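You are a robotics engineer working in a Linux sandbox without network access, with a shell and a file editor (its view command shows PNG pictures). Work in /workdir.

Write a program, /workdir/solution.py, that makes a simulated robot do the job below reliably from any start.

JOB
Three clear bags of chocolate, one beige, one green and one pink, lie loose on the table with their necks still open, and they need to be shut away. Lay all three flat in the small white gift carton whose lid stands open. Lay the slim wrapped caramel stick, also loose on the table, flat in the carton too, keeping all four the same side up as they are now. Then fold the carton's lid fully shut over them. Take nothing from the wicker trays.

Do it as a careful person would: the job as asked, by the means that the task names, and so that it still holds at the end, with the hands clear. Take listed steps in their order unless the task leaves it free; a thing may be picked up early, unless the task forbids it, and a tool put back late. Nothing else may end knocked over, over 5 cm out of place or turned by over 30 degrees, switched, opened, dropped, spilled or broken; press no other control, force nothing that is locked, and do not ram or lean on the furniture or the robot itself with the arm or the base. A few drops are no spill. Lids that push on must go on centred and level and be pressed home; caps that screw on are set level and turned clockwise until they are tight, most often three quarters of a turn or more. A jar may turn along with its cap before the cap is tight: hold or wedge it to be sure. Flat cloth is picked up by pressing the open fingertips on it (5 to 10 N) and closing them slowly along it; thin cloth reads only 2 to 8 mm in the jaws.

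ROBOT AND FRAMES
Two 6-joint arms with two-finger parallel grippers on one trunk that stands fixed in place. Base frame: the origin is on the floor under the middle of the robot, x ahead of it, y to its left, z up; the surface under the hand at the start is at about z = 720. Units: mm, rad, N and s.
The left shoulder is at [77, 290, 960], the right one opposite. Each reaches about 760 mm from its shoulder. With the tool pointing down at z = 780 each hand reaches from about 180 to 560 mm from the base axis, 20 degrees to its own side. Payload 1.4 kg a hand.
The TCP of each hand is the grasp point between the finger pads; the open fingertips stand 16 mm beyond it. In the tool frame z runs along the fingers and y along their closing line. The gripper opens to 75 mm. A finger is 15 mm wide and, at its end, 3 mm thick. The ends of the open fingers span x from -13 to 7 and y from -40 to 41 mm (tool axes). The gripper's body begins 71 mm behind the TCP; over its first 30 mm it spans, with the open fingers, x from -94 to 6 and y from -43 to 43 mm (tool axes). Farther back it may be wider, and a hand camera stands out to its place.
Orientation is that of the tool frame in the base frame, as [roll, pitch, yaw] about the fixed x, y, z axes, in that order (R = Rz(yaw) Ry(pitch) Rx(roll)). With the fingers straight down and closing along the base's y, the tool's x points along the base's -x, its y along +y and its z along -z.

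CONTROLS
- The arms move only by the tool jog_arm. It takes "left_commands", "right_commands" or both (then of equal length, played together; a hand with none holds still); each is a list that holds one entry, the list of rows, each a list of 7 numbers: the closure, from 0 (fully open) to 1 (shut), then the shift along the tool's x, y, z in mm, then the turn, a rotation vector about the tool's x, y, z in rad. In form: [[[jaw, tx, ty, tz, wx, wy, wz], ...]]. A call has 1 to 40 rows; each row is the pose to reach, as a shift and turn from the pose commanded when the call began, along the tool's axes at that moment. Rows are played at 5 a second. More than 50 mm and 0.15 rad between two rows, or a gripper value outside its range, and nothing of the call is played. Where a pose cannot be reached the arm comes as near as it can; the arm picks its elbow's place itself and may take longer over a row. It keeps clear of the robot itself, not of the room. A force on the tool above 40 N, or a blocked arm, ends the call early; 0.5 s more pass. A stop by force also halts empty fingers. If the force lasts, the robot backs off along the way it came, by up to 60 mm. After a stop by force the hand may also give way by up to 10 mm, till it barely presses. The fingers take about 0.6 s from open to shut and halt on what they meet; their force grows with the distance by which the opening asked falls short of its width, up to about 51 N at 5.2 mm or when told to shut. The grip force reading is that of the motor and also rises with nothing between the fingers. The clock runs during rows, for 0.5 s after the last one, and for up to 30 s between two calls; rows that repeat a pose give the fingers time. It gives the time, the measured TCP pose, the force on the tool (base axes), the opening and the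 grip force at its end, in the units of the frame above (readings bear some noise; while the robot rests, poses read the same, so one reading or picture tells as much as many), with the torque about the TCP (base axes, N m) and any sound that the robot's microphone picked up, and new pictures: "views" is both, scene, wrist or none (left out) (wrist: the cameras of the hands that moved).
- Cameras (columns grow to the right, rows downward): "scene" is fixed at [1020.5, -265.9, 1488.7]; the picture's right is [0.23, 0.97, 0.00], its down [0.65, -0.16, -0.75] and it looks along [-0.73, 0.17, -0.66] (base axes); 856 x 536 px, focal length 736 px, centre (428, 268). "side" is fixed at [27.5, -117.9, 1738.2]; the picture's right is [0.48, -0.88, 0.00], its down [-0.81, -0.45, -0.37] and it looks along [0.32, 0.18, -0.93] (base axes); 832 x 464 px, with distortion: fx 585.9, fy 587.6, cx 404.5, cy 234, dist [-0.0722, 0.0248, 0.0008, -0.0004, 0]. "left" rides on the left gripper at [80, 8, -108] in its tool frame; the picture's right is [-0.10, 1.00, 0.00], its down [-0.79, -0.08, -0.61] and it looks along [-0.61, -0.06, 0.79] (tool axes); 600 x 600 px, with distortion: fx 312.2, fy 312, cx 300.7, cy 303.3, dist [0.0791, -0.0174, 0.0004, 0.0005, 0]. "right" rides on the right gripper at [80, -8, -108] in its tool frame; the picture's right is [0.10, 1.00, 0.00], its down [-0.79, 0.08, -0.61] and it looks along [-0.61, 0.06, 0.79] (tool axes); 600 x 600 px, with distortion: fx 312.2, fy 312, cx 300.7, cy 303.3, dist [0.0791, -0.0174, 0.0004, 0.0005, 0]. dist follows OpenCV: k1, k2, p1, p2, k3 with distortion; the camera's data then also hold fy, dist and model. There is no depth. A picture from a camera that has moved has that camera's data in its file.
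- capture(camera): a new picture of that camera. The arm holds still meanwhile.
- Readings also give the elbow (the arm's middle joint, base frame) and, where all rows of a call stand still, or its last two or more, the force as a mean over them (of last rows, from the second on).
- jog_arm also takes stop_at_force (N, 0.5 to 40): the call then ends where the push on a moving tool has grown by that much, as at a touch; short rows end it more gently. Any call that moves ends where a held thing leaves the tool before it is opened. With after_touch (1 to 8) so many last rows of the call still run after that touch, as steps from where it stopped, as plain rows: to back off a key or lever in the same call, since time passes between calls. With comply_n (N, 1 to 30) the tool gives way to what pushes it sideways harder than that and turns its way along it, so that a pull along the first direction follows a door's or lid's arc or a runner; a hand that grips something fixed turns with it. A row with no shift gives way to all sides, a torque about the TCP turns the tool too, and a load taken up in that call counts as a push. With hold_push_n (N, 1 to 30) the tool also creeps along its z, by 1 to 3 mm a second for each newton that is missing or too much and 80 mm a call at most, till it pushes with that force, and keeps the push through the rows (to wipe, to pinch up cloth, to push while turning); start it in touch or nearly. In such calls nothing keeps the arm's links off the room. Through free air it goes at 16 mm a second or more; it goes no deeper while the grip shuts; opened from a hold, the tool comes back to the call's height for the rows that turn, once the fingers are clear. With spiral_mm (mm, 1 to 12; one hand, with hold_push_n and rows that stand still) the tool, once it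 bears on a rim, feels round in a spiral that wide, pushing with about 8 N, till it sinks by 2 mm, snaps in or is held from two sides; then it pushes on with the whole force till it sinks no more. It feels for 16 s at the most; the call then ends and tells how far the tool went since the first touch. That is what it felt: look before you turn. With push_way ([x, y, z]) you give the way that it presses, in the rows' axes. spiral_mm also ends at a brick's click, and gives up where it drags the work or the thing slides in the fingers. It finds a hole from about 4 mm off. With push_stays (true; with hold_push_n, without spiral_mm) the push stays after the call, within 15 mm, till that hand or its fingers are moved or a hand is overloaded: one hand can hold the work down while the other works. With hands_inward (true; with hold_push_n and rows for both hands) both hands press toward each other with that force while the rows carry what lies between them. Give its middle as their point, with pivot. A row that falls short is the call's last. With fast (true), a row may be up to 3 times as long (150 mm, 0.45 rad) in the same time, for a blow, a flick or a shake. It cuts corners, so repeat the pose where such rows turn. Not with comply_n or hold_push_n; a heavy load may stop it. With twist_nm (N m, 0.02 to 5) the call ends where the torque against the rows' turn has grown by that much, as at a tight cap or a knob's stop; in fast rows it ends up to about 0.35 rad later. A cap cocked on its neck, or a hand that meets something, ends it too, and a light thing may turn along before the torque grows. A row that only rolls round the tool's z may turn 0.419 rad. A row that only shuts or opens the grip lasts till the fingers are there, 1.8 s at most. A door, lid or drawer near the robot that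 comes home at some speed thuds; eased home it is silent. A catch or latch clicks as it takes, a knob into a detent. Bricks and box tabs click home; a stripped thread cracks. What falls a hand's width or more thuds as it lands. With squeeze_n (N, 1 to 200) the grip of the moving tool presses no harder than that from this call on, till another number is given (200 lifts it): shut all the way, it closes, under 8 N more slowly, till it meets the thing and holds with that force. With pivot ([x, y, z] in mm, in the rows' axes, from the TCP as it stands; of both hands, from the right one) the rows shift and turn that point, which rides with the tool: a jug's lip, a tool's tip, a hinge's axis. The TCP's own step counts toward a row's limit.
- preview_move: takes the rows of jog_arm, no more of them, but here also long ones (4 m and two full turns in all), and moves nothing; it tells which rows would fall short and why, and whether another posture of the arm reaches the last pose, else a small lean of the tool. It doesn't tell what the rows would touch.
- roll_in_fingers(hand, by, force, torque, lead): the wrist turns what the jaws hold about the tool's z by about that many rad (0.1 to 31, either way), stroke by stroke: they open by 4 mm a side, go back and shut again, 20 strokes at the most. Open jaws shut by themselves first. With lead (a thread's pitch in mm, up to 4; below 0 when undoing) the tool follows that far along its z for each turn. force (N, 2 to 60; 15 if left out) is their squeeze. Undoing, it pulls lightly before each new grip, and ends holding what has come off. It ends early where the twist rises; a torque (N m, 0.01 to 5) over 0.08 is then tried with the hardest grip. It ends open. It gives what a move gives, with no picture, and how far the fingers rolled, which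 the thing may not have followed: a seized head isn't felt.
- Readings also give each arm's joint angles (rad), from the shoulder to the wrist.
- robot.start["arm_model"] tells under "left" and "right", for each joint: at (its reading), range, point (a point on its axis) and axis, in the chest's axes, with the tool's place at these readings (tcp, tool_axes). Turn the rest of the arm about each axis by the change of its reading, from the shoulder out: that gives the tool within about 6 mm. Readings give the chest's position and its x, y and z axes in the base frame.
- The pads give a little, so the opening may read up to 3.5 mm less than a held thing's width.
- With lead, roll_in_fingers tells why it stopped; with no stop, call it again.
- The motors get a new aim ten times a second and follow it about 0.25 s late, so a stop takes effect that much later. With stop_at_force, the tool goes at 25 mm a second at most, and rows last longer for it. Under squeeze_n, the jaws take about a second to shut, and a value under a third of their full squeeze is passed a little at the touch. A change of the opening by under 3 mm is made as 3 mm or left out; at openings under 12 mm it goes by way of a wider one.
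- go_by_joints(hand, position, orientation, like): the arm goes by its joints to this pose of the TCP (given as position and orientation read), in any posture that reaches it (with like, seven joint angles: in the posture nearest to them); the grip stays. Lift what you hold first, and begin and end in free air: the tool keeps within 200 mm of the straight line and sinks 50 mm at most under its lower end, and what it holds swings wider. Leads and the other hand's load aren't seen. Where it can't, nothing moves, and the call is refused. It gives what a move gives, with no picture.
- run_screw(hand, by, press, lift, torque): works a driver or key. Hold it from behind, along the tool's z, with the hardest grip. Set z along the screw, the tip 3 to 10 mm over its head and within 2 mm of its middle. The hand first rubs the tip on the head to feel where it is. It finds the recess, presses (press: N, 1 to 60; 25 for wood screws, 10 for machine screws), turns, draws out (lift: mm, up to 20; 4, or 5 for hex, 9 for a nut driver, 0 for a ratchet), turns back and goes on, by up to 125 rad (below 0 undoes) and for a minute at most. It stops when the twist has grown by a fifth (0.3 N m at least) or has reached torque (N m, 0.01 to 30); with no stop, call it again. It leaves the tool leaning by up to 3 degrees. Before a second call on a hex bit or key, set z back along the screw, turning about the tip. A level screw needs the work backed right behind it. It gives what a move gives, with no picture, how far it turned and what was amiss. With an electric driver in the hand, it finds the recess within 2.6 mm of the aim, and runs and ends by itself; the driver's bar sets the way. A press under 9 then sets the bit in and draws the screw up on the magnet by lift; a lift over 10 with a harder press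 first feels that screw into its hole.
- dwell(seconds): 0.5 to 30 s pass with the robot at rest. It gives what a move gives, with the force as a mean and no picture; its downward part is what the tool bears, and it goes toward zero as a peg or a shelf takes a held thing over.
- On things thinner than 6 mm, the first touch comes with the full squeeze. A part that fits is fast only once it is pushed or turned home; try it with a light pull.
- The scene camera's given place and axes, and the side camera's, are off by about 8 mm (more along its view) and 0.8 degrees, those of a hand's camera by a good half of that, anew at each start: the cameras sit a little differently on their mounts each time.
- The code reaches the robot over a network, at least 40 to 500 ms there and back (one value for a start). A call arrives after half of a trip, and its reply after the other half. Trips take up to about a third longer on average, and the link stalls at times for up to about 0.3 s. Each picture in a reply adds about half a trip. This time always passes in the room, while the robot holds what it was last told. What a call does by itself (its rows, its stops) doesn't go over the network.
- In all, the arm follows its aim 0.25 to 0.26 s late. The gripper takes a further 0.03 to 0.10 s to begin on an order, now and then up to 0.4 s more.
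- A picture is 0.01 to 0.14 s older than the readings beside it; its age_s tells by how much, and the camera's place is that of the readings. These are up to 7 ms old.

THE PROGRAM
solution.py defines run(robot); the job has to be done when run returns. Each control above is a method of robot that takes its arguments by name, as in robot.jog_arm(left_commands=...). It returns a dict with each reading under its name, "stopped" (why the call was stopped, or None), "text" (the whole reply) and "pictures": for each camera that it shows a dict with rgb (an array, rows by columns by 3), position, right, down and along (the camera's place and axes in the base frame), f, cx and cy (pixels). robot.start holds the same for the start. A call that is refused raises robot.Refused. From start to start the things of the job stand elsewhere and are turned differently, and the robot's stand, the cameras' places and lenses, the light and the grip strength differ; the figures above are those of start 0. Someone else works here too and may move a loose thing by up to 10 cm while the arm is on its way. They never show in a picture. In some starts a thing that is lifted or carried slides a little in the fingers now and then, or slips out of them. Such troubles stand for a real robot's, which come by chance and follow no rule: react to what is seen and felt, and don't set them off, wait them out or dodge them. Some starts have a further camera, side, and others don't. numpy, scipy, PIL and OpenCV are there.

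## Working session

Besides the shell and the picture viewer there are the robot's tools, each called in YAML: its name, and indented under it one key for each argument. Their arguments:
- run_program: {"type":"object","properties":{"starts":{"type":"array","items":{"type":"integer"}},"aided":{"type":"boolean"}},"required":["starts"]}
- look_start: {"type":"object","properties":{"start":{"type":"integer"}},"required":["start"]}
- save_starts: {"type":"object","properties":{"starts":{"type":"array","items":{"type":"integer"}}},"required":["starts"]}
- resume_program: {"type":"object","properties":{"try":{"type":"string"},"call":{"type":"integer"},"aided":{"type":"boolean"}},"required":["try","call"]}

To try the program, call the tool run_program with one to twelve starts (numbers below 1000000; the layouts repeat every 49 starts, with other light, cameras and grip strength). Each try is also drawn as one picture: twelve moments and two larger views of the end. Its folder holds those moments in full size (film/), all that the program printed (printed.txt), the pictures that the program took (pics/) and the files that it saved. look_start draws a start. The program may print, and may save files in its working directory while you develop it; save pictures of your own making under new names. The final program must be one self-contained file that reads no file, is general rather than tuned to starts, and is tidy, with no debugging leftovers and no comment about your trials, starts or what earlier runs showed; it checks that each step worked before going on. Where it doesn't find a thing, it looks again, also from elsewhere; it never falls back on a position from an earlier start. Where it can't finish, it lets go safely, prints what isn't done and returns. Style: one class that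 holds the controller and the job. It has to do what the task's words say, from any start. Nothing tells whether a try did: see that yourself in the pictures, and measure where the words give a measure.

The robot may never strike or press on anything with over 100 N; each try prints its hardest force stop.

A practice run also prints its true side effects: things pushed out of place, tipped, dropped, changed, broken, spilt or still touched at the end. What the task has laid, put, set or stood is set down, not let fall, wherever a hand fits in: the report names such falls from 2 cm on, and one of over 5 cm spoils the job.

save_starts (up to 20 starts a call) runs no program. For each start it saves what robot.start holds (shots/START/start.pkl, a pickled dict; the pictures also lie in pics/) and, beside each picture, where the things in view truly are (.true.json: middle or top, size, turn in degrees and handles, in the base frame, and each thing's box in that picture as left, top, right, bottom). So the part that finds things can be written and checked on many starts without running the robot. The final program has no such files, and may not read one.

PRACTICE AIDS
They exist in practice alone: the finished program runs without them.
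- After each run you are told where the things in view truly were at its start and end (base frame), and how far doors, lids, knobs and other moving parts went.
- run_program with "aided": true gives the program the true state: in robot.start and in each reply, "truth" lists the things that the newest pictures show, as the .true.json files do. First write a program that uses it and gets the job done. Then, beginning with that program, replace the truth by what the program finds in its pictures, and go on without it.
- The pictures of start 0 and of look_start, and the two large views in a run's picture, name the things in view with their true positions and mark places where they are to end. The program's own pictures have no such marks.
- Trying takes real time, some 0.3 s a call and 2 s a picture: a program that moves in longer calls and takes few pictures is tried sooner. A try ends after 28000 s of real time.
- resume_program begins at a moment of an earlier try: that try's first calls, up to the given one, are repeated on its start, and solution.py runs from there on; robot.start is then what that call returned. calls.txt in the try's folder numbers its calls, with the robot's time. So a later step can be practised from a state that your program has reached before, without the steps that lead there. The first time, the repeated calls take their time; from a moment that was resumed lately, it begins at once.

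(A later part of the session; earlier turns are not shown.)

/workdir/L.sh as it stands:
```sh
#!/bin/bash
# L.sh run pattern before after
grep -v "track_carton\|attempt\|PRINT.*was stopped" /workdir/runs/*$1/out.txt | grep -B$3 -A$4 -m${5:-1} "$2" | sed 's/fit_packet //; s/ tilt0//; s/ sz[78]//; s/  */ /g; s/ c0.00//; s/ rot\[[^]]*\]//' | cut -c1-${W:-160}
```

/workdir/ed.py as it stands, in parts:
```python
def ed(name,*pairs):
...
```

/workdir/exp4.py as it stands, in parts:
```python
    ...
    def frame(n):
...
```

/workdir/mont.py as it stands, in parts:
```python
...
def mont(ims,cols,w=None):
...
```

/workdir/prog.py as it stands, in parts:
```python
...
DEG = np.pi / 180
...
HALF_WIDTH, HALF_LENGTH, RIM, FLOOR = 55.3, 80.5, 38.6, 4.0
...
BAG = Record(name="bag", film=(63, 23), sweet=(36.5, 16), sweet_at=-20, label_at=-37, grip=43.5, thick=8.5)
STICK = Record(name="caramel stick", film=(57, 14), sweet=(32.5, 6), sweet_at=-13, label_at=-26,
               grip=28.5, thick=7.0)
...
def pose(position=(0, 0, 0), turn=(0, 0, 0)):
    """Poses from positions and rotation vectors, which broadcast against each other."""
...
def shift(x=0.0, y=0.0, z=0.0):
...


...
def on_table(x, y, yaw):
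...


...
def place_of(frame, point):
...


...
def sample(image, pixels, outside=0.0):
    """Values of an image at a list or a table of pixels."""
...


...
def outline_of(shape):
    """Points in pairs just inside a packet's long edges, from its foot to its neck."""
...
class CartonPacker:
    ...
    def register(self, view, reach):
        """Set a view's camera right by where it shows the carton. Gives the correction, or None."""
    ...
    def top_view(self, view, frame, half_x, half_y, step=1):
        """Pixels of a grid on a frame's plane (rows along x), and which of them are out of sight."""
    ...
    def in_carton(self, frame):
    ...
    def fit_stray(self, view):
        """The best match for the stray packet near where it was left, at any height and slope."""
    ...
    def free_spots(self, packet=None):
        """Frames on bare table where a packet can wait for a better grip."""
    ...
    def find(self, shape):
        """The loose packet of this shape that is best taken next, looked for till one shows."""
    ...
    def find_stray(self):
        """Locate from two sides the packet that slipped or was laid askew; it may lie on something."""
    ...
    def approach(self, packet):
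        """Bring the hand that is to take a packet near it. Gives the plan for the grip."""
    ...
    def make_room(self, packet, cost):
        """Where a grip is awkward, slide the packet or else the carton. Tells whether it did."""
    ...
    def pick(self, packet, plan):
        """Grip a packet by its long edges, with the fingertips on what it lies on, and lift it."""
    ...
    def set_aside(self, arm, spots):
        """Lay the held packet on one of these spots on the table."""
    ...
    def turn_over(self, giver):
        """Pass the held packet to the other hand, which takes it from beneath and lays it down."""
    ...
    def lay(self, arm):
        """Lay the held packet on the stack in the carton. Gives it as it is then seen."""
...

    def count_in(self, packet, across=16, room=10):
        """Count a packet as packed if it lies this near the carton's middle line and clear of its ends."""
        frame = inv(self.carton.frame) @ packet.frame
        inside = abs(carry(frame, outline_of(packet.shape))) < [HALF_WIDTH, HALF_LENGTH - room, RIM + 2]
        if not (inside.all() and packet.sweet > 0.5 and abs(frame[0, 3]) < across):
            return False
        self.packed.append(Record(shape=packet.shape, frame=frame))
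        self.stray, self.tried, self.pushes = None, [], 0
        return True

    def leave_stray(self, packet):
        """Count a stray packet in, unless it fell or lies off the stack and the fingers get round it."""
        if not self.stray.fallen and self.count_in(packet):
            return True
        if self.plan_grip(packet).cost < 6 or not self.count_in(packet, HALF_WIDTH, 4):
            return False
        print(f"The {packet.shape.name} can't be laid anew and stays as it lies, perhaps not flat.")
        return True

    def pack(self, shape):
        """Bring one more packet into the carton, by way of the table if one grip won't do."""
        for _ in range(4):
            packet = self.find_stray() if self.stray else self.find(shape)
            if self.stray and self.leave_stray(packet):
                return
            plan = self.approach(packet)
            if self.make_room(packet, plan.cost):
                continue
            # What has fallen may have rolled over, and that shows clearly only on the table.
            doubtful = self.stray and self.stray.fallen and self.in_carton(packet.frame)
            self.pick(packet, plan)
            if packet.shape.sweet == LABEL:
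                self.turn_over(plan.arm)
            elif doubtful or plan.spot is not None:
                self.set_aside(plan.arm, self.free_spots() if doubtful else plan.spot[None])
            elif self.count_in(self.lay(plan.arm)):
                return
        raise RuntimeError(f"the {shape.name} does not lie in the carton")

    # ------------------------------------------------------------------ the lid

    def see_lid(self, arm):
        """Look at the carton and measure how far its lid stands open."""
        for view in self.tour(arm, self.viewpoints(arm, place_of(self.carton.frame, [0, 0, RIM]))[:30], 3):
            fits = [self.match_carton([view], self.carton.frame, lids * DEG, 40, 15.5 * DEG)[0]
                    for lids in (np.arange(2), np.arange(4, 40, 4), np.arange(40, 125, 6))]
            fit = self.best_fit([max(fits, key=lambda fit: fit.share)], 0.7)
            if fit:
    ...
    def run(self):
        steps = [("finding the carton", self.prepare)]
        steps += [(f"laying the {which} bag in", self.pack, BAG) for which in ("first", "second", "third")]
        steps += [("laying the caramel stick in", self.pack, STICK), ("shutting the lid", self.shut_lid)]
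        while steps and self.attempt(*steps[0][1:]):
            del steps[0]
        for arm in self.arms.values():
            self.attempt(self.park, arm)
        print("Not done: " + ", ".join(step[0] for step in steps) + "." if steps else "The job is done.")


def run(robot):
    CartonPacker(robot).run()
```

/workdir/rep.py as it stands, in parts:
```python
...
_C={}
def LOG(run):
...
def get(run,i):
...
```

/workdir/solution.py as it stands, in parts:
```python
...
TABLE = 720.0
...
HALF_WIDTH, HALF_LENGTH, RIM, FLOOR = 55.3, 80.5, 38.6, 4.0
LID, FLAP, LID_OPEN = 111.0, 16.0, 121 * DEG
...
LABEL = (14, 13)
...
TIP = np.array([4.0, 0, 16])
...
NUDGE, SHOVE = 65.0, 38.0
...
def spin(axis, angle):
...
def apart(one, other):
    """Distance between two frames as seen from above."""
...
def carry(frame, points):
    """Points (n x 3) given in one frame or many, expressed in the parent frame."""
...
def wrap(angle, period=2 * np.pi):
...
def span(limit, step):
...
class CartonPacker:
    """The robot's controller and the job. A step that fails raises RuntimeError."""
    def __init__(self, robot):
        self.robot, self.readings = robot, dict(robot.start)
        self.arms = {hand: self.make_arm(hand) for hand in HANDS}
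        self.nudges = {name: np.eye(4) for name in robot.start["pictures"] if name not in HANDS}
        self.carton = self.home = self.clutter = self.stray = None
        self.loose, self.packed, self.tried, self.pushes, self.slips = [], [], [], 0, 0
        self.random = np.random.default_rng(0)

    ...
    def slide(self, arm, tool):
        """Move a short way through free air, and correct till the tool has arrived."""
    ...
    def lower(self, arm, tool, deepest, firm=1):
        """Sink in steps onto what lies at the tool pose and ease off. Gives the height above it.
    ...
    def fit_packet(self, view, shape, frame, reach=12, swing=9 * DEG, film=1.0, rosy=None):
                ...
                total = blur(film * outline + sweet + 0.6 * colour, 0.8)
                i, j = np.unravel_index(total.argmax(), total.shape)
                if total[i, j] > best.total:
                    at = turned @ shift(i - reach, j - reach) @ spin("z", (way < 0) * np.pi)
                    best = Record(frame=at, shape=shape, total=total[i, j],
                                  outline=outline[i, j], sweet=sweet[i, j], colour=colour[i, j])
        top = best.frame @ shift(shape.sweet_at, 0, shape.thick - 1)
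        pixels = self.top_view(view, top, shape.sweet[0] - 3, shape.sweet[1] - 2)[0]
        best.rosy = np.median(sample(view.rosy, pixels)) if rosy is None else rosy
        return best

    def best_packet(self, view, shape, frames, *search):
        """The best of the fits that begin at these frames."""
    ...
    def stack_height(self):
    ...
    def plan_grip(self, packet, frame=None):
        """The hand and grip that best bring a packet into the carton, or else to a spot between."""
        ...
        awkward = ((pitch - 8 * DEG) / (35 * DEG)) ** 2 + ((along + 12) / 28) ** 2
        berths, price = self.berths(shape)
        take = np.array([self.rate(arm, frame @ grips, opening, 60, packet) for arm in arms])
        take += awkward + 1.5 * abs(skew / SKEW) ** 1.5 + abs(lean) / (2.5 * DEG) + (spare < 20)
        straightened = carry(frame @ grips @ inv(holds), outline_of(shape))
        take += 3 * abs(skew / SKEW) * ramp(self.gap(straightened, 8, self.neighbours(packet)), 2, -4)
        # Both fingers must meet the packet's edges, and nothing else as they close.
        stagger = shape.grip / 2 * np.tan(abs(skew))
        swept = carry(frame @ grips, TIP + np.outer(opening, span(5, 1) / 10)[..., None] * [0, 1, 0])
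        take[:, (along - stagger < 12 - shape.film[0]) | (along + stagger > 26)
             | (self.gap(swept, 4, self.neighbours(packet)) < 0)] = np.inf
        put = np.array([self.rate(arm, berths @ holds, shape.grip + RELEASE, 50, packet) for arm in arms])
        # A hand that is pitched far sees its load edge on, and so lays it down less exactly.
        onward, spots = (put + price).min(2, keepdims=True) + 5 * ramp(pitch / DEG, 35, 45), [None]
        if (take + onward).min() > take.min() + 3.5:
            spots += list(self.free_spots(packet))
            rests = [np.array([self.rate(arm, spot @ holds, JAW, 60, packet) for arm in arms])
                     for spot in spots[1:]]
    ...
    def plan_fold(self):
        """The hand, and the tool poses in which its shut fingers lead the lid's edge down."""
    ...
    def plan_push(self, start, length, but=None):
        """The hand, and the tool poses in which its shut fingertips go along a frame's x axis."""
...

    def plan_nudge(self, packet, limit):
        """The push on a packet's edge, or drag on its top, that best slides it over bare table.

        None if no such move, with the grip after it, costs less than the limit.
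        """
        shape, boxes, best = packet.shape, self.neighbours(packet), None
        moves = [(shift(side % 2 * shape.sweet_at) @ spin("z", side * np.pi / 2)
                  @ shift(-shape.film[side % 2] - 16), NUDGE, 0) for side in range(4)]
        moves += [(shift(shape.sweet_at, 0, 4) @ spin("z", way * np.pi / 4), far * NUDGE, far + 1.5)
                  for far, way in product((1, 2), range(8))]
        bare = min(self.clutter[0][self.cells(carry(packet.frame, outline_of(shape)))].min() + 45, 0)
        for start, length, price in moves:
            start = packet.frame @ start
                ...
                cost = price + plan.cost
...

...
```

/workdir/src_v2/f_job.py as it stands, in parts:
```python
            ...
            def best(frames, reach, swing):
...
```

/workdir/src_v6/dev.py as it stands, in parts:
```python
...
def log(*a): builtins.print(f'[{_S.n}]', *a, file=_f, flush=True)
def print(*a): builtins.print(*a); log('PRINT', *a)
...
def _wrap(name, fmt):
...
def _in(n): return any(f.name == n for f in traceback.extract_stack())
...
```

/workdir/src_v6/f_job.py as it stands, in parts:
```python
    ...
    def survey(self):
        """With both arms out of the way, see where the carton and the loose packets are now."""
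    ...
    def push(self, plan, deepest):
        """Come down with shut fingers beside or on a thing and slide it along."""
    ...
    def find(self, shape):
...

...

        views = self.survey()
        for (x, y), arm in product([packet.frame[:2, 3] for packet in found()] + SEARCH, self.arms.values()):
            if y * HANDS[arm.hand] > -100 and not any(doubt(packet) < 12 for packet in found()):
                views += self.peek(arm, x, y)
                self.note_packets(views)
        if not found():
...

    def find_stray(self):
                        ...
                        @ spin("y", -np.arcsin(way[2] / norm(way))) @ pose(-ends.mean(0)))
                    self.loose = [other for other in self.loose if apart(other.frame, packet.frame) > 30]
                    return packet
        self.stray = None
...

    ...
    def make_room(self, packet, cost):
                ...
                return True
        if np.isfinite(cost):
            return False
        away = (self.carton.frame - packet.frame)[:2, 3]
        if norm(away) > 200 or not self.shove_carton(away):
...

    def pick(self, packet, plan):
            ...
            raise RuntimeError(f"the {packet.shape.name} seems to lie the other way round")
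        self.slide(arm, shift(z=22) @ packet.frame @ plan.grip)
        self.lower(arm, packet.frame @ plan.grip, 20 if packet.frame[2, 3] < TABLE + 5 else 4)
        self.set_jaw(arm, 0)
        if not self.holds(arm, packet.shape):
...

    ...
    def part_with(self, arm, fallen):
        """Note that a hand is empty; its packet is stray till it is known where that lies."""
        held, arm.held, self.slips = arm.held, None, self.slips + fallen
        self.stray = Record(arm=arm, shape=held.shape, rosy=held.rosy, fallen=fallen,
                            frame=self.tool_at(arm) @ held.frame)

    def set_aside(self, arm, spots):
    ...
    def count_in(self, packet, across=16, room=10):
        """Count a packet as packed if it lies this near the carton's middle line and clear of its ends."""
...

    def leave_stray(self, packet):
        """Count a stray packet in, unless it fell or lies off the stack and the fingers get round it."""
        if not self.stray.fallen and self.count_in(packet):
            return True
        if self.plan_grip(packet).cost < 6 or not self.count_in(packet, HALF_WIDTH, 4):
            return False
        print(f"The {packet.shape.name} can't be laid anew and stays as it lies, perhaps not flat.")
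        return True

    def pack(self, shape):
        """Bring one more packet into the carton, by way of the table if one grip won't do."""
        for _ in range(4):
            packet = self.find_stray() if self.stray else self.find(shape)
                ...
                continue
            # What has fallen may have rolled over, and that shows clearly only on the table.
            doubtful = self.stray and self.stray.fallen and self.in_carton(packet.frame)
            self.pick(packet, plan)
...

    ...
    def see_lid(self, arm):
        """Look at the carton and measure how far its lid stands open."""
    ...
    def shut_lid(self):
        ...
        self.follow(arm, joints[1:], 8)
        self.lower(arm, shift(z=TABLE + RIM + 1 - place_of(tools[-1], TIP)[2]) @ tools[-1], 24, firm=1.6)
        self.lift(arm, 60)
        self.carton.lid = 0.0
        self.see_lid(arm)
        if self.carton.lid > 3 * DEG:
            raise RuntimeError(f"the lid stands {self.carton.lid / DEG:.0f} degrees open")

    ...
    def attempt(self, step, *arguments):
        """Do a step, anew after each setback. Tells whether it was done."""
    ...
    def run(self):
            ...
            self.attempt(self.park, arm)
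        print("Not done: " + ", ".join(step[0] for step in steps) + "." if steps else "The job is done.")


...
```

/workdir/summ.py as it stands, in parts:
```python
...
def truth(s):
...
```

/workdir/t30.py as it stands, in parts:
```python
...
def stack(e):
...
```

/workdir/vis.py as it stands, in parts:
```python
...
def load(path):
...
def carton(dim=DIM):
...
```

View /workdir/v/a.png

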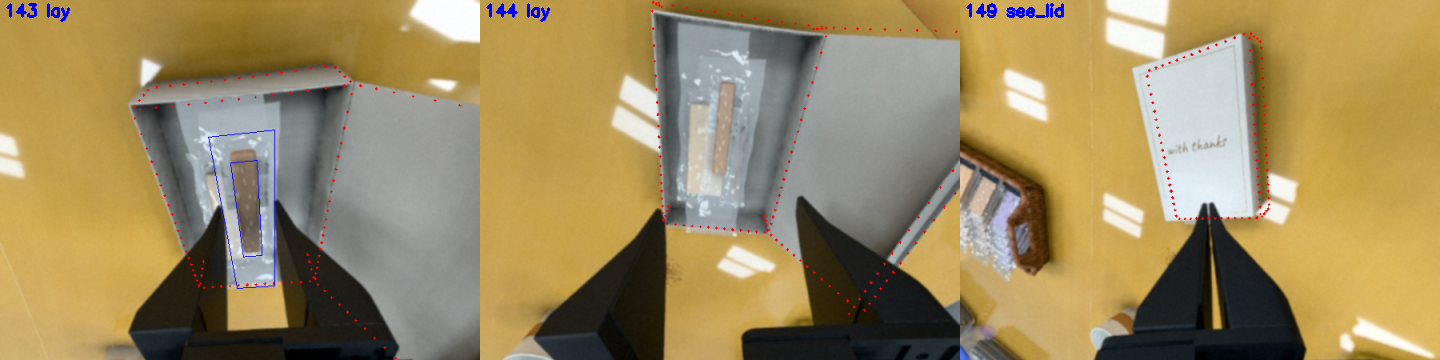

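```bash
cd /workdir && export OMP_NUM_THREADS=1 OPENBLAS_NUM_THREADS=1; python3 - <<'E'
from rep import *
P=LOG('040_start2015')['pics']
for i in range(83,89):
    e=P[i]; T=e['truth']; c=T['gift carton']; C=on_table(*c.get('top',c.get('centre'))[:2],c['yaw']*DEG)
    print(i,e['call'],e['why'],' | '.join(f"{n.split()[1][:4]} {place_of(inv(C),T[n]['centre']).round()} t{T[n].get('tilt')}" for n in T if 'bag' in n))
E
cat > t50.py <<'E'
from rep import *
import rep,re
N=['filled almond bag', 'filled matcha bag', 'filled strawberry bag', 'spare caramel slim stick']
out=[]
for f in sorted(glob.glob('/workdir/runs/0[234]*/out.txt')):
    run=f.split('/')[-2]
    if not os.path.exists(f[:-7]+'log.pkl'): continue
    for l in open(f):
        m=re.search(r'find_stray p(\d+) s(\S+) c(\S+) \[(.*?)\]/.*ERR (\w+) .*tilt(\d+)',l)
        if m:
            p=np.array(m[4].split(),float)
            if abs(p[0])<56 and abs(p[1])<81: out.append((run,int(m[1]),m[2],m[3],p.round().tolist(),m[5],int(m[6])))
pickle.dump(out,open('strays.pkl','wb'))
print(len(out))
for o in out: print(*o)
E
python3 t50.py | awk '{k=$1" "$(NF-1)" "$NF; if(!(k in s)){s[k]=1; print}}'; sed -n '/def fit_packet/,/best = Record(frame=at/p' src/d_see.py
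```

```text
83 295 find_stray almo [ 1. 12. 25.] t0 | matc [-0. -1. 17.] t0 | stra [-1.  2.  8.] t0
84 297 refind almo [ 1. 12. 25.] t0 | matc [-0. -1. 17.] t0 | stra [-1.  2.  8.] t0
85 300 pick almo [ 1. 12. 25.] t0 | matc [-0. -1. 17.] t0 | stra [-1.  2.  8.] t0
86 309 pick almo [ 3. 13. 51.] t1 | matc [ 4. -0. 42.] t1 | stra [-1.  2.  8.] t0
87 323 survey almo [-166.   71.   13.] t0 | matc [-170.   58.    4.] t0 | stra [-1.  2.  8.] t0
88 324 survey almo [-166.   71.   13.] t0 | matc [-170.   58.    4.] t0 | stra [-1.  2.  8.] t0
19
020_start74 38 0.80 1.00 [-2.0, 2.0, 12.0] almond 0
035_start5 43 0.49 0.82 [-0.0, -6.0, 11.0] caramel 180
040_start2015 27 0.65 0.94 [-3.0, 12.0, 4.0] strawberry 0
040_start2015 83 0.71 1.00 [0.0, 15.0, 21.0] almond 0
040_start2015 132 0.87 0.98 [-11.0, -30.0, 39.0] caramel 12
040_start2022 27 0.77 0.99 [-45.0, -45.0, 35.0] strawberry 0
040_start2022 52 0.71 0.89 [-44.0, 66.0, 34.0] matcha 0
040_start2030 52 0.81 0.84 [-28.0, -9.0, 12.0] strawberry 16
040_start2030 65 0.73 0.93 [-34.0, 2.0, 21.0] matcha 27
    def fit_packet(self, view, shape, frame, reach=12, swing=9 * DEG, film=1.0, rosy=None):
        """Refine a packet's frame, within its plane, on the edges of its film and its sweet.

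        With the sweet's colour given as rosy, that very packet is meant, and that way round.
        """
        half_x, half_y = (int(half) + reach + 10 for half in shape.film)
        window = np.s_[half_x - reach:half_x + reach + 1, half_y - reach:half_y + reach + 1]
        shade = np.dstack([np.log(view.rgb.mean(2) + 12), 1.5 * view.rosy, 0.7 * view.pale])
        eye = (inv(frame) @ view.camera)[:3, 3]

        def border(maps, middle, size):
            """Mean of four edge maps (-x, +x, -y, +y) along a rectangle's sides, for each shift."""
            total = 0
            for edge, (axis, sign) in zip(maps, product((0, 1), (-1, 1))):
                length = 2 * int(size[1 - axis] - 2) + 1
                line = cv2.blur(edge.astype(np.float32), (1, length) if axis else (length, 1))
                at = middle + sign * size[axis] * np.eye(2)[axis]
                moved = cv2.warpAffine(line, np.array([[1, 0, -at[1]], [0, 1, -at[0]]]),
                                       line.shape[::-1])
                total = total + moved[window] * (0.3 if axis else 0.2)
            return total

        def slopes(image):
            return [cv2.Sobel(image, -1, i, 1 - i, scale=1 / 8) for i in (0, 1)]

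        best = Record(total=-1)
        for yaw in span(swing, max(swing / 15, 1.5 * DEG)):
            turned = frame @ spin("z", yaw)
            pixels, hidden = self.top_view(view, turned @ shift(z=3), half_x, half_y)
            rise = slopes(sample(np.minimum(view.pale, 0.8), pixels))
            outline = border([np.tanh(np.maximum(sign * g, 0) / 0.09) * (1 - hidden)
                              for g in rise for sign in (1, -1)], 0, shape.film)
            pixels, hidden = self.top_view(view, turned @ shift(z=shape.thick - 1), half_x, half_y)
            gx, gy = (norm(g, axis=2) for g in slopes(sample(shade, pixels)))
            ends, sides = (np.tanh(np.maximum(a - b, 0) / 0.05) * (1 - hidden)
                           for a, b in ((gx, gy), (gy, gx)))
            alike = 0 * hidden if rosy is None else ramp(abs(sample(view.rosy, pixels) - rosy), 0.14, 0.05)
            alike = cv2.blur(alike, (2 * int(shape.sweet[1]) + 1, 2 * int(shape.sweet[0]) + 1))
            for way in (1, -1) if rosy is None else (1,):
                # The sweet's outline takes in those of its sides that face the camera.
                top = np.outer([-1, 1], shape.sweet) + [way * shape.sweet_at, 0]
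                corners = np.vstack([top, top + (eye[:2] - top) * (shape.thick - 3) / eye[2]])
                size = np.ptp(corners, axis=0) / 2
                sweet = border([ends, ends, sides, sides], corners.min(0) + size, size)
                colour = np.roll(alike, -way * shape.sweet_at, 0)[window]
                total = blur(film * outline + sweet + 0.6 * colour, 0.8)
                i, j = np.unravel_index(total.argmax(), total.shape)
                if total[i, j] > best.total:
                    at = turned @ shift(i - reach, j - reach) @ spin("z", (way < 0) * np.pi)
                    best = Record(frame=at, shape=shape, total=total[i, j],
```

```bash
cd /workdir && export OMP_NUM_THREADS=1 OPENBLAS_NUM_THREADS=1; nproc; cat > t51.py <<'E'
from rep import *
import rep,re
from multiprocessing import Pool
N=['filled almond bag', 'filled matcha bag', 'filled strawberry bag', 'spare caramel slim stick']
def one(run):
    out=[]
    try: P=LOG(run)['pics']
    except Exception: return out
    seen={}
    for i,e in enumerate(P):
        if e['why']!='find_stray' or not e['truth']: continue
        try:
            j,v,e=get(run,i); s=j.stray
            c=[n for n in N if n in e['truth'] and (('stick' in n)==('stick' in s.shape.name))]
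            R={'almond':.03,'matcha':-.12,'strawberry':.18,'caramel':.07}
            n=min(c,key=lambda n:abs(R[n.split()[1]]-s.rosy)); T=e['truth'][n]
            k=(n,tuple(T['centre'])); seen[k]=seen.get(k,0)+1
            inc=j.in_carton(pose(T['centre']))
            if seen[k]>2 or not(inc or T['tilt']>90): continue
            s.shape=BAG if s.shape.name=='bag' else STICK
            j.register(v,12); p=j.fit_stray(v)
            px=j.top_view(v,p.frame@shift(z=s.shape.thick-1),80,28)[0]
            out.append((run,i,n.split()[1],T['tilt'],bool(inc),p.sweet,p.colour,sample(v.rgb,px),sample(v.white,px),sample(v.pale,px),sample(v.rosy,px),s.shape.name,s.rosy))
        except Exception as x: print(run,i,repr(x))
    rep._C.clear()
    return out
runs=[f.split('/')[-2] for f in sorted(glob.glob('/workdir/runs/0[1234]*/out.txt')) if re.search('find_stray|where it was left',open(f).read()) and os.path.exists(f[:-7]+'log.pkl')]
with Pool(4) as p: O=sum(p.map(one,runs,1),[])
pickle.dump(O,open('flips.pkl','wb')); print(len(O))
ims=[]
for o in sorted(O,key=lambda o:(o[3]>90,o[4])):
    im=np.zeros((205,60,3),np.uint8); im[:161,:57]=o[7][...,::-1]
    for k,t in enumerate((f"{o[3]}{'C' if o[4] else ''}",f"s{o[5]:.2f}",f"c{o[6]:.2f}")): cv2.putText(im,t,(2,174+13*k),0,.4,(255,255,255),1)
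    ims.append(im)
cv2.imwrite('v/a.png',mont(ims,22))
E
time python3 t51.py
```

```text
1
92
real	4m26.539s
user	8m44.802s
sys	0m0.781s
```

View /workdir/v/a.png

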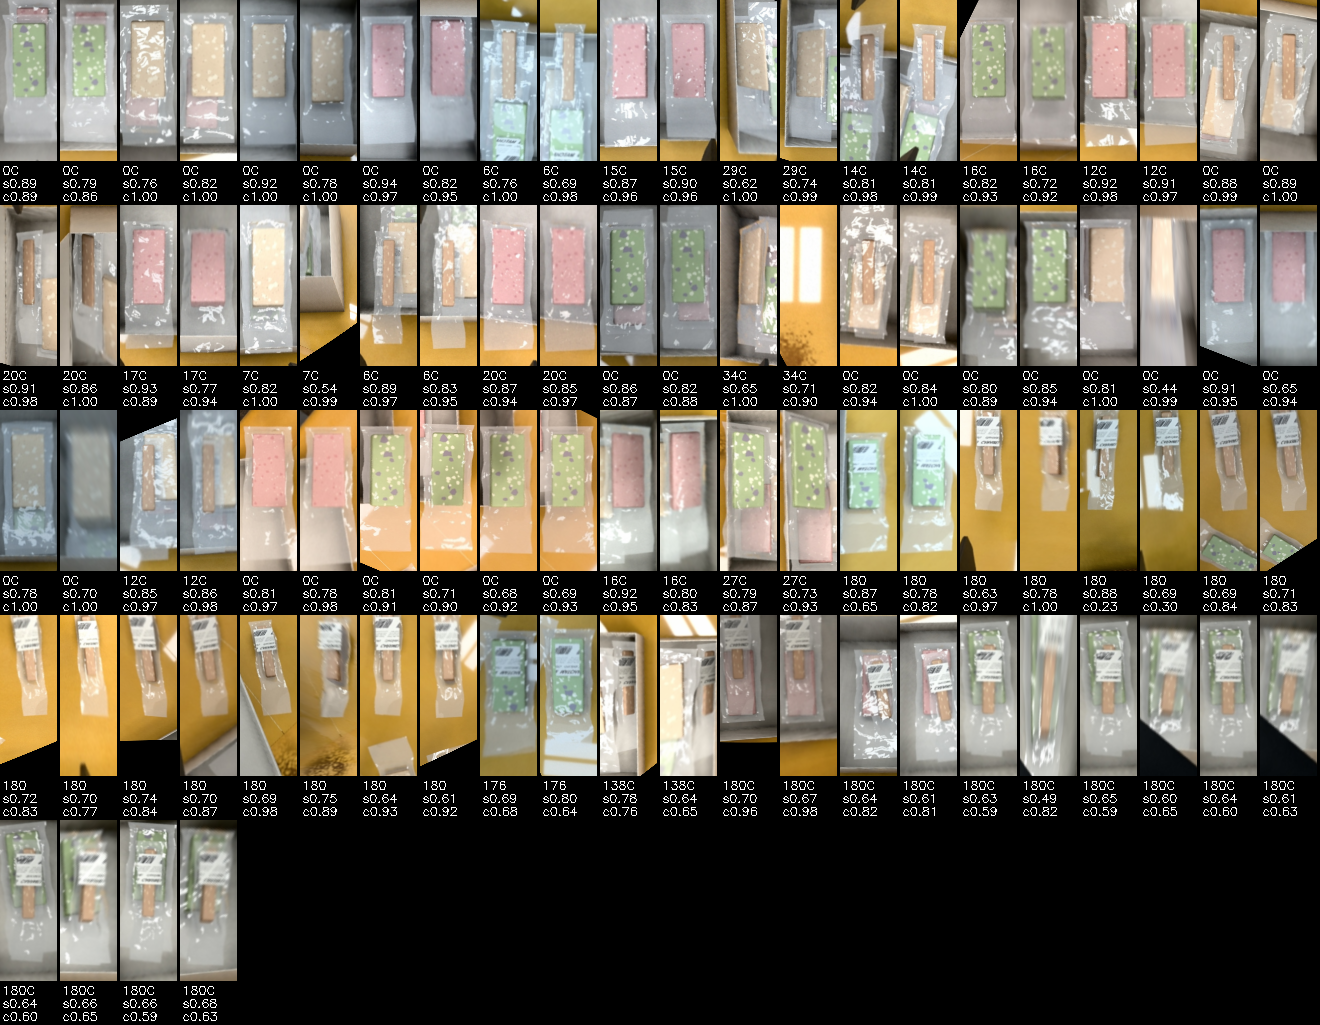

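```bash
cd /workdir && export OMP_NUM_THREADS=1 OPENBLAS_NUM_THREADS=1; python3 - <<'E'
from rep import *
O=pickle.load(open('flips.pkl','rb'))
R=[]
for o in sorted(O,key=lambda o:(o[3]>90,o[4])):
    sh=BAG if o[11]=='bag' else STICK
    a,b=int(80+sh.sweet_at-sh.sweet[0]+3),int(80+sh.sweet_at+sh.sweet[0]-3); w=int(sh.sweet[1]-2)
    S=np.s_[a:b+1,28-w:28+w+1]
    white=o[8][S]
    # colour evenness: largest distance of a 12-mm stretch's median colour from the others
    col=np.dstack([o[9][S]*.7,o[10][S]*1.5]); parts=np.array([np.median(p.reshape(-1,2),0) for p in np.array_split(col,5)])
    R.append((o[3]>90,o[4],white.mean(),norm(np.ptp(parts,axis=0)),o[5]*o[6]))
R=np.array(R)
for k,n in ((2,'white'),(3,'spread'),(4,'s*c')):
    print(n,'up',np.sort(R[R[:,0]==0,k])); print('   flip',np.sort(R[R[:,0]==1,k]))
E
```

```text
white up [0.   0.   0.   0.   0.   0.   0.   0.   0.   0.   0.   0.   0.   0.   0.01 0.01 0.01 0.01 0.01 0.02 0.02 0.02 0.02 0.02 0.02 0.02 0.02 0.02 0.02 0.03 0.04 0.05 0.06 0.07 0.07 0.07 0.08
 0.08 0.08 0.08 0.09 0.09 0.11 0.11 0.12 0.13 0.13 0.14 0.22 0.22 0.3  0.35 0.39 0.42 0.46 0.65 0.92 1.  ]
   flip [0.   0.   0.   0.   0.   0.   0.   0.01 0.01 0.01 0.02 0.05 0.06 0.16 0.21 0.22 0.25 0.31 0.35 0.36 0.39 0.4  0.42 0.45 0.45 0.46 0.48 0.49 0.49 0.49 0.52 0.53 0.76 0.94]
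spread up [0.   0.   0.01 0.01 0.01 0.01 0.01 0.01 0.01 0.01 0.01 0.01 0.01 0.01 0.01 0.01 0.01 0.01 0.01 0.01 0.01 0.01 0.01 0.01 0.01 0.01 0.01 0.01 0.01 0.01 0.01 0.02 0.02 0.02 0.02 0.02 0.02
 0.02 0.02 0.02 0.02 0.03 0.03 0.03 0.03 0.03 0.03 0.03 0.04 0.04 0.05 0.05 0.05 0.06 0.06 0.07 0.1  0.13]
   flip [0.01 0.01 0.02 0.06 0.06 0.08 0.09 0.09 0.09 0.1  0.1  0.1  0.1  0.1  0.1  0.11 0.12 0.14 0.19 0.21 0.23 0.23 0.23 0.24 0.27 0.27 0.27 0.27 0.27 0.27 0.27 0.27 0.27 0.27]
s*c up [0.44 0.54 0.61 0.62 0.63 0.63 0.63 0.64 0.65 0.66 0.67 0.68 0.68 0.68 0.69 0.7  0.72 0.72 0.72 0.73 0.74 0.75 0.75 0.76 0.76 0.76 0.77 0.77 0.78 0.78 0.78 0.79 0.79 0.79 0.8  0.8  0.81
 0.82 0.82 0.82 0.82 0.82 0.83 0.83 0.84 0.84 0.86 0.86 0.87 0.87 0.87 0.87 0.89 0.89 0.89 0.9  0.92 0.92]
   flip [0.2  0.21 0.37 0.38 0.38 0.38 0.39 0.39 0.39 0.4  0.41 0.43 0.43 0.47 0.49 0.51 0.52 0.54 0.56 0.57 0.58 0.59 0.59 0.6  0.6  0.61 0.61 0.62 0.63 0.66 0.67 0.67 0.67 0.78]
```

```bash
cd /workdir && export OMP_NUM_THREADS=1 OPENBLAS_NUM_THREADS=1; cat ed.py; python3 - <<'E'
from ed import ed
ed('d_see','''        best.rosy = np.median(sample(view.rosy, pixels)) if rosy is None else rosy
''','''        best.rosy = np.median(sample(view.rosy, pixels)) if rosy is None else rosy
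        tints = [np.median(part, (0, 1)) for part in np.array_split(sample(shade, pixels)[..., 1:], 5)]
        best.whole = norm(np.ptp(tints, axis=0)) < 0.055
''')
ed('c_arm','''        self.loose, self.packed, self.tried, self.pushes, self.slips = [], [], [], 0, 0
''','''        self.loose, self.packed, self.tried, self.undone, self.pushes, self.slips = [], [], [], [], 0, 0
''')
ed('e_plan','''        swept = carry(frame @ grips, TIP + np.outer(opening, span(5, 1) / 10)[..., None] * [0, 1, 0])
''','''        closing = np.linspace(opening, shape.grip, 4, axis=1)[..., None] * [0, 0.5, 0]
        swept = carry(frame @ grips, TIP + np.hstack([closing, -closing]))
''','''    def plan_nudge(self''','''    def plan_drag(self, packet):
        """The drag on its top that brings a packet from the carton's wall or rim onto the stack."""
        if not self.in_carton(packet.frame) or packet.frame[2, 3] < TABLE + self.stack_height() - 14:
            return Record(cost=np.inf)
        x, y = (self.carton.frame - packet.frame)[:2, 3]
        start = pose(place_of(packet.frame, [packet.shape.sweet_at, 0, 4])) @ spin("z", np.arctan2(y, x))
        plan = self.plan_push(start, np.hypot(x, y), packet)
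        plan.cost += 2 * self.pushes
        return plan

    def plan_nudge(self''')
ed('f_job','''        if np.isfinite(cost):
            return False
        away''','''        if cost > 6 > self.plan_drag(packet).cost:
            self.push(self.plan_drag(packet), 20)
            return True
        if np.isfinite(cost):
            return False
        away''',
'''                    self.loose = [other for other in self.loose if apart(other.frame, packet.frame) > 30]
''','''                    stray.doubtful = stray.doubtful and not packet.whole
                    self.loose = [other for other in self.loose if apart(other.frame, packet.frame) > 30]
''',
'''        self.slide(arm, shift(z=22) @ packet.frame @ plan.grip)
        self.lower(arm, packet.frame @ plan.grip, 20 if packet.frame[2, 3] < TABLE + 5 else 4)
''','''        tool = packet.frame @ plan.grip
        if self.packed and self.in_carton(packet.frame):
            # The fingertips stay above the stack, so as not to take that along.
            tool = shift(z=max(TABLE + self.stack_height() + 7 - place_of(tool, TIP)[2], 0)) @ tool
        self.slide(arm, shift(z=22) @ tool)
        self.lower(arm, tool, 20 if packet.frame[2, 3] < TABLE + 5 else 4)
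''',
'''        """Note that a hand is empty; its packet is stray till it is known where that lies."""
''','''        """Note that a hand is empty; its packet is stray till it is known where that lies.

        One that has fallen may have rolled over: it is doubtful till its sweet shows whole.
        """
''','fallen=fallen,','doubtful=fallen,',
('    def leave_stray','    def pack('),'''    def leave_stray(self, packet):
        """Count a stray packet in if it lies on the stack, or if the fingers can't bring it there."""
        level = packet.frame[2, 2] > 0.999
        if not self.stray.doubtful and self.count_in(packet, room=4 if level else 10):
            return True
        if (min(self.plan_grip(packet).cost, self.plan_drag(packet).cost) < 6
                or not self.count_in(packet, HALF_WIDTH, 4)):
            return False
        self.undone.append(f"making sure that a {packet.shape.name} by the carton's wall lies flat")
        return True

''',
'''            # What has fallen may have rolled over, and that shows clearly only on the table.
            doubtful = self.stray and self.stray.fallen and''','''            # Which side is up shows clearly only on the table.
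            doubtful = self.stray and self.stray.doubtful and''',
'''        self.survey()
        plan = self.plan_fold()
        if plan.cost > 4''','''        self.survey()
        if self.carton.lid < 20 * DEG and apart(self.carton.frame, self.home) > SHOVE:
            raise RuntimeError("pressing the lid again might push the carton out of place")
        plan = self.plan_fold()
        if plan.cost > 4''',
'''        self.lower(arm, shift(z=TABLE + RIM + 1 - place_of(tools[-1], TIP)[2]) @ tools[-1], 24, firm=1.6)
''','''        shut = shift(z=TABLE + RIM + 1 - place_of(tools[-1], TIP)[2]) @ tools[-1]
        felt = (self.lower(arm, shut, 24, firm=1.6) - 4) / LID
''','''        self.see_lid(arm)
        if''','''        self.see_lid(arm)
        self.carton.lid = max(self.carton.lid, felt)
        if''',
'''        print("Not done: " + ", ".join(step[0] for step in steps) + "." if steps else "The job is done.")
''','''        self.undone += [step[0] for step in steps]
        print("Not done: " + ", ".join(self.undone) + "." if self.undone else "The job is done.")
''')
E
cat >> src/dev.py <<'E'
_wrap('plan_drag', lambda s, r, p: f"{r.cost:.1f}" if np.isfinite(r.cost) and not _in('leave_stray') else None)
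def _tc():
    c = _S.truth.get('gift carton')
    if not c: return None
    C = inv(on_table(*c.get('top', c.get('centre'))[:2], c['yaw'] * DEG)); T = _S.truth
    return f"TRUE {c['centre'][:2]} " + ' | '.join(f"{n.split()[1][:4]} {place_of(C, T[n]['centre']).round()} y{wrap((T[n]['yaw'] - c['yaw']) * DEG, np.pi) / DEG:.0f} t{T[n].get('tilt')}" for n in _N if n in T and norm(place_of(C, T[n]['centre'])) < 125)
_wrap('leave_stray', lambda s, r, p: f"{r} whole{p.whole} {_tc()}")
_wrap('lay', lambda s, r, a: _tc())
E
cat > resume.sh <<'E'
#!/bin/bash
# resume.sh run pic nsteps
cd /workdir; ./build.sh >/dev/null
python3 - "$@" <<'P'
import sys,pickle,glob,base64,zlib
L=pickle.load(open(glob.glob('/workdir/runs/*'+sys.argv[1])[-1]+'/log.pkl','rb')); e=L['pics'][int(sys.argv[2])]
blob=base64.b64encode(zlib.compress(pickle.dumps((e['state'],L['clutter'].astype('float16')))))
open('/workdir/solution.py','a').write(f'''
import base64, zlib
def _resume(s):
    st, cl = pickle.loads(zlib.decompress(base64.b64decode({blob!r})))
    vars(s).update(pickle.loads(st)); s.clutter = cl.astype(float); vars(s).setdefault('undone', [])
    for p in [s.stray, *s.loose, *s.packed]:
        if p and p.shape.sweet != LABEL: p.shape = BAG if p.shape.name == 'bag' else STICK
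    if s.stray: vars(s.stray).setdefault('doubtful', True)
    for k in range(len(s.packed), 5)[:{sys.argv[3]}]:
        if not (s.attempt(s.pack, BAG if k < 3 else STICK) if k < 4 else s.attempt(s.shut_lid)): break
CartonPacker.run = _resume
CartonPacker.__init__ = lambda s, r: setattr(s, 'robot', r)
''')
print('call',e['call'],e['why'],len(blob))
P
E
chmod +x resume.sh; ./resume.sh 040_start2030 47 1; sed -n '144,149p' runs/040_start2030/calls.txt | cut -c1-100; grep -n -A3 "def leave_stray\|def pack(" src/f_job.py | head -12
```

```text
def ed(name,*pairs):
    p=f'/workdir/src/{name}.py'; s=open(p).read()
    for a,b in zip(pairs[::2],pairs[1::2]):
        if isinstance(a,tuple):
            i=s.index(a[0]); k=s.index(a[1],i) if a[1] else len(s); s=s[:i]+b+s[k:]
        else:
            assert s.count(a)==1,(name,s.count(a),a); s=s.replace(a,b)
    open(p,'w').write(s)
call 148 survey 45432
144 431.4 s jog_arm
145 437.0 s jog_arm
146 442.0 s jog_arm
147 444.1 s jog_arm
148 444.4 s capture
149 444.7 s capture
370:    def leave_stray(self, packet):
371-        """Count a stray packet in if it lies on the stack, or if the fingers can't bring it there."""
372-        level = packet.frame[2, 2] > 0.999
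373-        if not self.stray.doubtful and self.count_in(packet, room=4 if level else 10):
--
381:    def pack(self, shape):
382-        """Bring one more packet into the carton, by way of the table if one grip won't do."""
383-        for _ in range(4):
384-            packet = self.find_stray() if self.stray else self.find(shape)
```

resume_program:
  try: "040_start2030"
  call: 148
  aided: true

```text
start 2030: the program ran to its end; ended at 554 s after 34 calls; force stops 0; side effects: none; picture: runs/041_start2030/film.png
truly, at the start (base frame, mm): filled almond bag middle [358.0, -22.0, 724.0], turned 89.0 degrees; gift carton top [291.0, 103.0, 722.0], turned 105.0 degrees; filled matcha bag middle [455.0, -175.0, 724.0], turned -117.0 degrees; filled strawberry bag middle [421.0, 232.0, 724.0], turned 85.0 degrees; spare caramel slim stick middle [565.0, 308.0, 723.0], turned 3.0 degrees; gift carton lid middle [270.0, 184.0, 810.0], turned to 120.1 degrees (shut 0.0, open 150.0); gift carton middle [291.0, 103.0, 739.0], turned 105.0 degrees; berry cake middle [402.0, -382.0, 760.0], turned -84.0 degrees; berry cake middle [431.0, -379.0, 759.0], turned -85.0 degrees; lemon cake middle [467.0, -371.0, 762.0], turned -84.0 degrees; lemon cake middle [496.0, -367.0, 762.0], turned -85.0 degrees
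truly, at the end (base frame, mm): filled almond bag middle [275.0, 121.0, 728.0], turned 106.0 degrees; gift carton top [291.0, 99.0, 722.0], turned 104.0 degrees; filled matcha bag middle [455.0, -175.0, 724.0], turned -117.0 degrees; filled strawberry bag middle [294.0, 91.0, 733.0], turned 106.0 degrees; spare caramel slim stick middle [565.0, 308.0, 723.0], turned 3.0 degrees; gift carton lid middle [270.0, 180.0, 809.0], turned to 120.6 degrees (shut 0.0, open 150.0); gift carton middle [291.0, 99.0, 739.0], turned 104.0 degrees; berry cake middle [402.0, -382.0, 760.0], turned -84.0 degrees; berry cake middle [431.0, -379.0, 759.0], turned -85.0 degrees; cake menu card middle [372.0, -430.0, 757.0], turned -85.0 degrees; lemon cake middle [467.0, -371.0, 762.0], turned -84.0 degrees; pistachio cake middle [414.0, -437.0, 761.0], turned -85.0 degrees; pistachio cake middle [444.0, -434.0, 761.0], turned -85.0 degrees; lemon cake middle [496.0, -367.0, 762.0], turned -85.0 degrees; white cake middle [474.0, -425.0, 762.0], turned -85.0 degrees; lemon cake middle [525.0, -364.0, 764.0], turned -84.0 degrees
truly, parts that move: gift carton lid turns from 0 (shut) to 150 (open) degrees: 120.1 at the start, 120.1 to 120.6 on the way, 120.6 at the end
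```

```bash
cd /workdir && W=150 ./L.sh 041_start2030 "find_stray" 0 200 | grep -v "slide miss\|note_packets\|fit_carton"
```

```text
[9] find_stray p5 s0.84 c0.84 [-27.7 -8.9 12.5]/88.8 nod-0 ERR strawberry [5.4 0. 3.5]/0.1 tilt16
[9] count_in LOGFAIL TypeError("<lambda>() got an unexpected keyword argument 'room'")
[9] plan_grip inf left p-45 s-30 l-4 a-45 w75 
[9] leave_stray False wholeTrue TRUE [291.0, 99.0] almo [5. 1. 8.] y1 t0 | stra [-27. -10. 13.] y-1 t16
[9] plan_grip inf left p-45 s-30 l-4 a-45 w75 
[11] best_packet p6 refind o0.01 s0.88 r0.17 t1.39 ERR strawberry [ 3.7 2.6 -3.5]/1.6 tilt16
[11] plan_grip inf left p-45 s-30 l-4 a-45 w75 
[11] plan_drag 0.1
[11] plan_drag 0.1
[12] set_jaw w0.0
[21] lower h1.4 d[ 1.2 -0.3] F[4.8, -1.9, 1.5]
[34] find_stray p12 s0.76 c0.93 [-8.2 0.3 6.1]/91.9 nod0 ERR strawberry [ 6. -1.4 -2.9]/0.4 tilt15
[34] count_in LOGFAIL TypeError("<lambda>() got an unexpected keyword argument 'room'")
[34] leave_stray True wholeTrue TRUE [291.0, 99.0] almo [25. 10. 8.] y2 t0 | stra [-8. -1. 13.] y2 t15
[34] {'capture': 13.0, 'jog_arm': 103.5} 13
```

```bash
cd /workdir && export OMP_NUM_THREADS=1 OPENBLAS_NUM_THREADS=1; python3 - <<'E'
from ed import ed
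ed('c_arm','''self.tried, self.undone, self.pushes, self.slips = [], [], [], [], 0, 0''','''self.tried, self.pushes, self.slips = [], [], [], 0, 0''')
ed('f_job',('    def count_in','    # ------------------------------------------------------------------ the lid'),'''    def count_in(self, packet, across=16, room=10):
        """Count a packet as packed if it lies this near the carton's middle line and clear of its ends."""
        frame = inv(self.carton.frame) @ packet.frame
        inside = abs(carry(frame, outline_of(packet.shape))) < [HALF_WIDTH, HALF_LENGTH - room, RIM + 2]
        if not (inside.all() and packet.sweet > 0.5 and abs(frame[0, 3]) < across):
            return False
        self.stray.frame = frame
        self.packed.append(self.stray)
        self.stray, self.tried, self.pushes = None, [], 0
        return True

    def leave_stray(self, packet):
        """Count a stray packet in if it lies on an undisturbed stack, or if nothing can be done about it."""
        level, disturbed = packet.frame[2, 2] > 0.999, self.pushes and self.packed
        if not (self.stray.doubtful or disturbed) and self.count_in(packet, 16, 4 if level else 10):
            return True
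        if (min(self.plan_grip(packet).cost, self.plan_drag(packet).cost) < 6
                or not self.count_in(packet, HALF_WIDTH, 4)):
            return False
        self.packed[-1].doubtful = True
        return True

    def unpack(self, arm):
        """Lay what was taken out of the carton on the table; the packet under it is to be checked anew."""
        self.set_aside(arm, self.free_spots())
        if self.packed and not self.stray:
            self.stray, self.tried, self.pushes = self.packed.pop(), [], 0
            self.stray.frame = self.carton.frame @ self.stray.frame

    def advance(self, packet):
        """Bring a packet onto the stack or, if one grip won't do, a step nearer to that."""
        plan = self.approach(packet)
        if self.make_room(packet, plan.cost):
            return
        self.pick(packet, plan)
        if packet.shape.sweet == LABEL:
            self.turn_over(plan.arm)
        elif self.in_carton(packet.frame):
            self.unpack(plan.arm)
        elif plan.spot is not None:
            self.set_aside(plan.arm, plan.spot[None])
        else:
            self.count_in(self.lay(plan.arm))

    def pack(self, count):
        """Work on till the carton holds so many packets: first the bags, then the stick."""
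        for _ in range(6):
            shape = BAG if len(self.packed) < 3 else STICK
            packet = self.find_stray() if self.stray else self.find(shape)
            if not (self.stray and self.leave_stray(packet)):
                self.advance(packet)
            if len(self.packed) == count:
                return
        raise RuntimeError(f"the {shape.name} does not lie in the carton yet")

''',('        steps += [(f"laying the {which}','        while steps'),'''        steps += [(f"laying the {which} in", self.pack, count)
                  for count, which in enumerate(("first bag", "second bag", "third bag", STICK.name), 1)]
        steps += [("shutting the lid", self.shut_lid)]
''',('        self.undone += [step','\n\ndef run(robot)'),'''        undone = [f"making sure that a {p.shape.name} lies flat" for p in self.packed if p.doubtful]
        undone += [step[0] for step in steps]
        print("Not done: " + ", ".join(undone) + "." if undone else "The job is done.")
''')
s=open('resume.sh').read()
s=s.replace("s.attempt(s.pack, BAG if k < 3 else STICK)","s.attempt(s.pack, k + 1)").replace("vars(s).setdefault('undone', [])","[vars(p).update(rosy=r, doubtful=False, arm=s.stray.arm) for p, r in zip(s.packed, {sys.argv[4:]!r} and [float(x) for x in {sys.argv[4:]!r}])]")
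open('resume.sh','w').write(s)
E
./resume.sh 040_start2030 47 1 0.03
```

```text
call 148 survey 45432
```

resume_program:
  try: "040_start2030"
  call: 148
  aided: true

```text
start 2030: the program ran to its end; ended at 792 s after 109 calls; force stops 0; side effects: none; picture: runs/042_start2030/film.png
truly, at the start (base frame, mm): filled almond bag middle [358.0, -22.0, 724.0], turned 89.0 degrees; gift carton top [291.0, 103.0, 722.0], turned 105.0 degrees; filled matcha bag middle [455.0, -175.0, 724.0], turned -117.0 degrees; filled strawberry bag middle [421.0, 232.0, 724.0], turned 85.0 degrees; spare caramel slim stick middle [565.0, 308.0, 723.0], turned 3.0 degrees; gift carton lid middle [270.0, 184.0, 810.0], turned to 120.1 degrees (shut 0.0, open 150.0); gift carton middle [291.0, 103.0, 739.0], turned 105.0 degrees; berry cake middle [402.0, -382.0, 760.0], turned -84.0 degrees; berry cake middle [431.0, -379.0, 759.0], turned -85.0 degrees; lemon cake middle [467.0, -371.0, 762.0], turned -84.0 degrees; lemon cake middle [496.0, -367.0, 762.0], turned -85.0 degrees
truly, at the end (base frame, mm): filled almond bag middle [269.0, 131.0, 728.0], turned 106.0 degrees; gift carton top [285.0, 107.0, 722.0], turned 106.0 degrees; filled matcha bag middle [455.0, -175.0, 724.0], turned -117.0 degrees; filled strawberry bag middle [290.0, 92.0, 731.0], turned 106.0 degrees; spare caramel slim stick middle [565.0, 308.0, 723.0], turned 3.0 degrees; gift carton lid middle [263.0, 189.0, 809.0], turned to 121.2 degrees (shut 0.0, open 150.0); gift carton middle [285.0, 107.0, 739.0], turned 106.0 degrees; berry cake middle [402.0, -382.0, 760.0], turned -84.0 degrees; berry cake middle [431.0, -379.0, 759.0], turned -85.0 degrees;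 cake menu card middle [372.0, -430.0, 757.0], turned -85.0 degrees; lemon cake middle [467.0, -371.0, 762.0], turned -84.0 degrees; pistachio cake middle [414.0, -437.0, 761.0], turned -85.0 degrees; pistachio cake middle [444.0, -434.0, 761.0], turned -85.0 degrees; lemon cake middle [496.0, -367.0, 762.0], turned -85.0 degrees; white cake middle [474.0, -425.0, 762.0], turned -85.0 degrees; lemon cake middle [525.0, -364.0, 764.0], turned -84.0 degrees
truly, parts that move: gift carton lid turns from 0 (shut) to 150 (open) degrees: 120.1 at the start, 120.1 to 121.2 on the way, 121.2 at the end
Setback: the left hand has missed the bag.
```

```bash
cd /workdir && cat > S.sh <<'E'
#!/bin/bash
for r in "$@"; do echo "== $r"; grep "FORCED\|find_stray\|leave_stray\|lay TRUE\|PRINT\|plan_shove\|plan_nudge\|plan_drag\|Traceback\|TEXT${X}" /workdir/runs/*$r/out.txt | grep -v "forced drop" | uniq | sed 's/ tilt0//; s/ sz[78]//; s/  */ /g; s/\.\([] ]\)/\1/g; s/ y-\?[0-3] t0//g; s/TRUE \[[^]]*\]//' | cut -c1-${W:-150}; done
E
chmod +x S.sh; X='\|lower' ./S.sh 042_start2030
```

```text
== 042_start2030
[9] find_stray p5 s0.82 c0.84 [-27.6 -7.9 12.5]/88.8 nod-0 ERR strawberry [ 6.4 -0 3.5]/0.1 tilt16
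[9] leave_stray False wholeTrue  almo [5 1 8] | stra [-27 -10 13] y-1 t16
[11] plan_drag 0.1
[22] lower h1.4 d[ 0.7 -1.1] rot[ 0.1 0 -0 ] F[3.9, -2.5, -0.1]
[35] find_stray p12 s0.76 c0.97 [-6.6 0.1 4.7]/91.2 nod1 ERR strawberry [ 7 -2.1 -4.3]/0.7 tilt15
[35] leave_stray False wholeTrue  almo [26 9 8] | stra [-8 -2 13] y1 t15
[49] lower h-5.0 d[-0.2 -1 ] rot[ 0.1 -0.1 0 ] F[1.8, -0.9, 1.5]
[50] PRINT Setback: the left hand has missed the bag.
[62] find_stray p20 s0.73 c0.87 [-15.2 -0.1 5 ]/91.7 nod2 ERR strawberry [ 5 -0.7 -3 ]/1.2 tilt14
[62] leave_stray False wholeFalse  almo [22 10 8] | stra [-15 -0 12] y1 t14
[64] plan_drag 2.1
[73] lower h6.8 d[1.8 0.8] rot[-0 0.5 -0.2] F[-1.0, -2.5, 2.9]
[86] find_stray p27 s0.86 c0.96 [-15 0.7 3.1]/90.4 nod-0 ERR strawberry [ 0.5 0.8 -3.9]/0.4 tilt9
[86] leave_stray False wholeTrue  almo [27 9 8] | stra [-15 -0 11] y0 t9
[88] plan_drag 4.3
[96] lower h8.2 d[-1.5 0.3] rot[-0.1 0.6 0.1] F[0.8, -0.8, 0.0]
[109] find_stray p34 s0.83 c0.98 [-16.4 0.7 4.1]/90.2 nod0 ERR strawberry [-1.3 0.9 -2.9]/0.1 tilt8
[109] leave_stray True wholeTrue  almo [27 9 8] | stra [-16 -1 11] y0 t8
```

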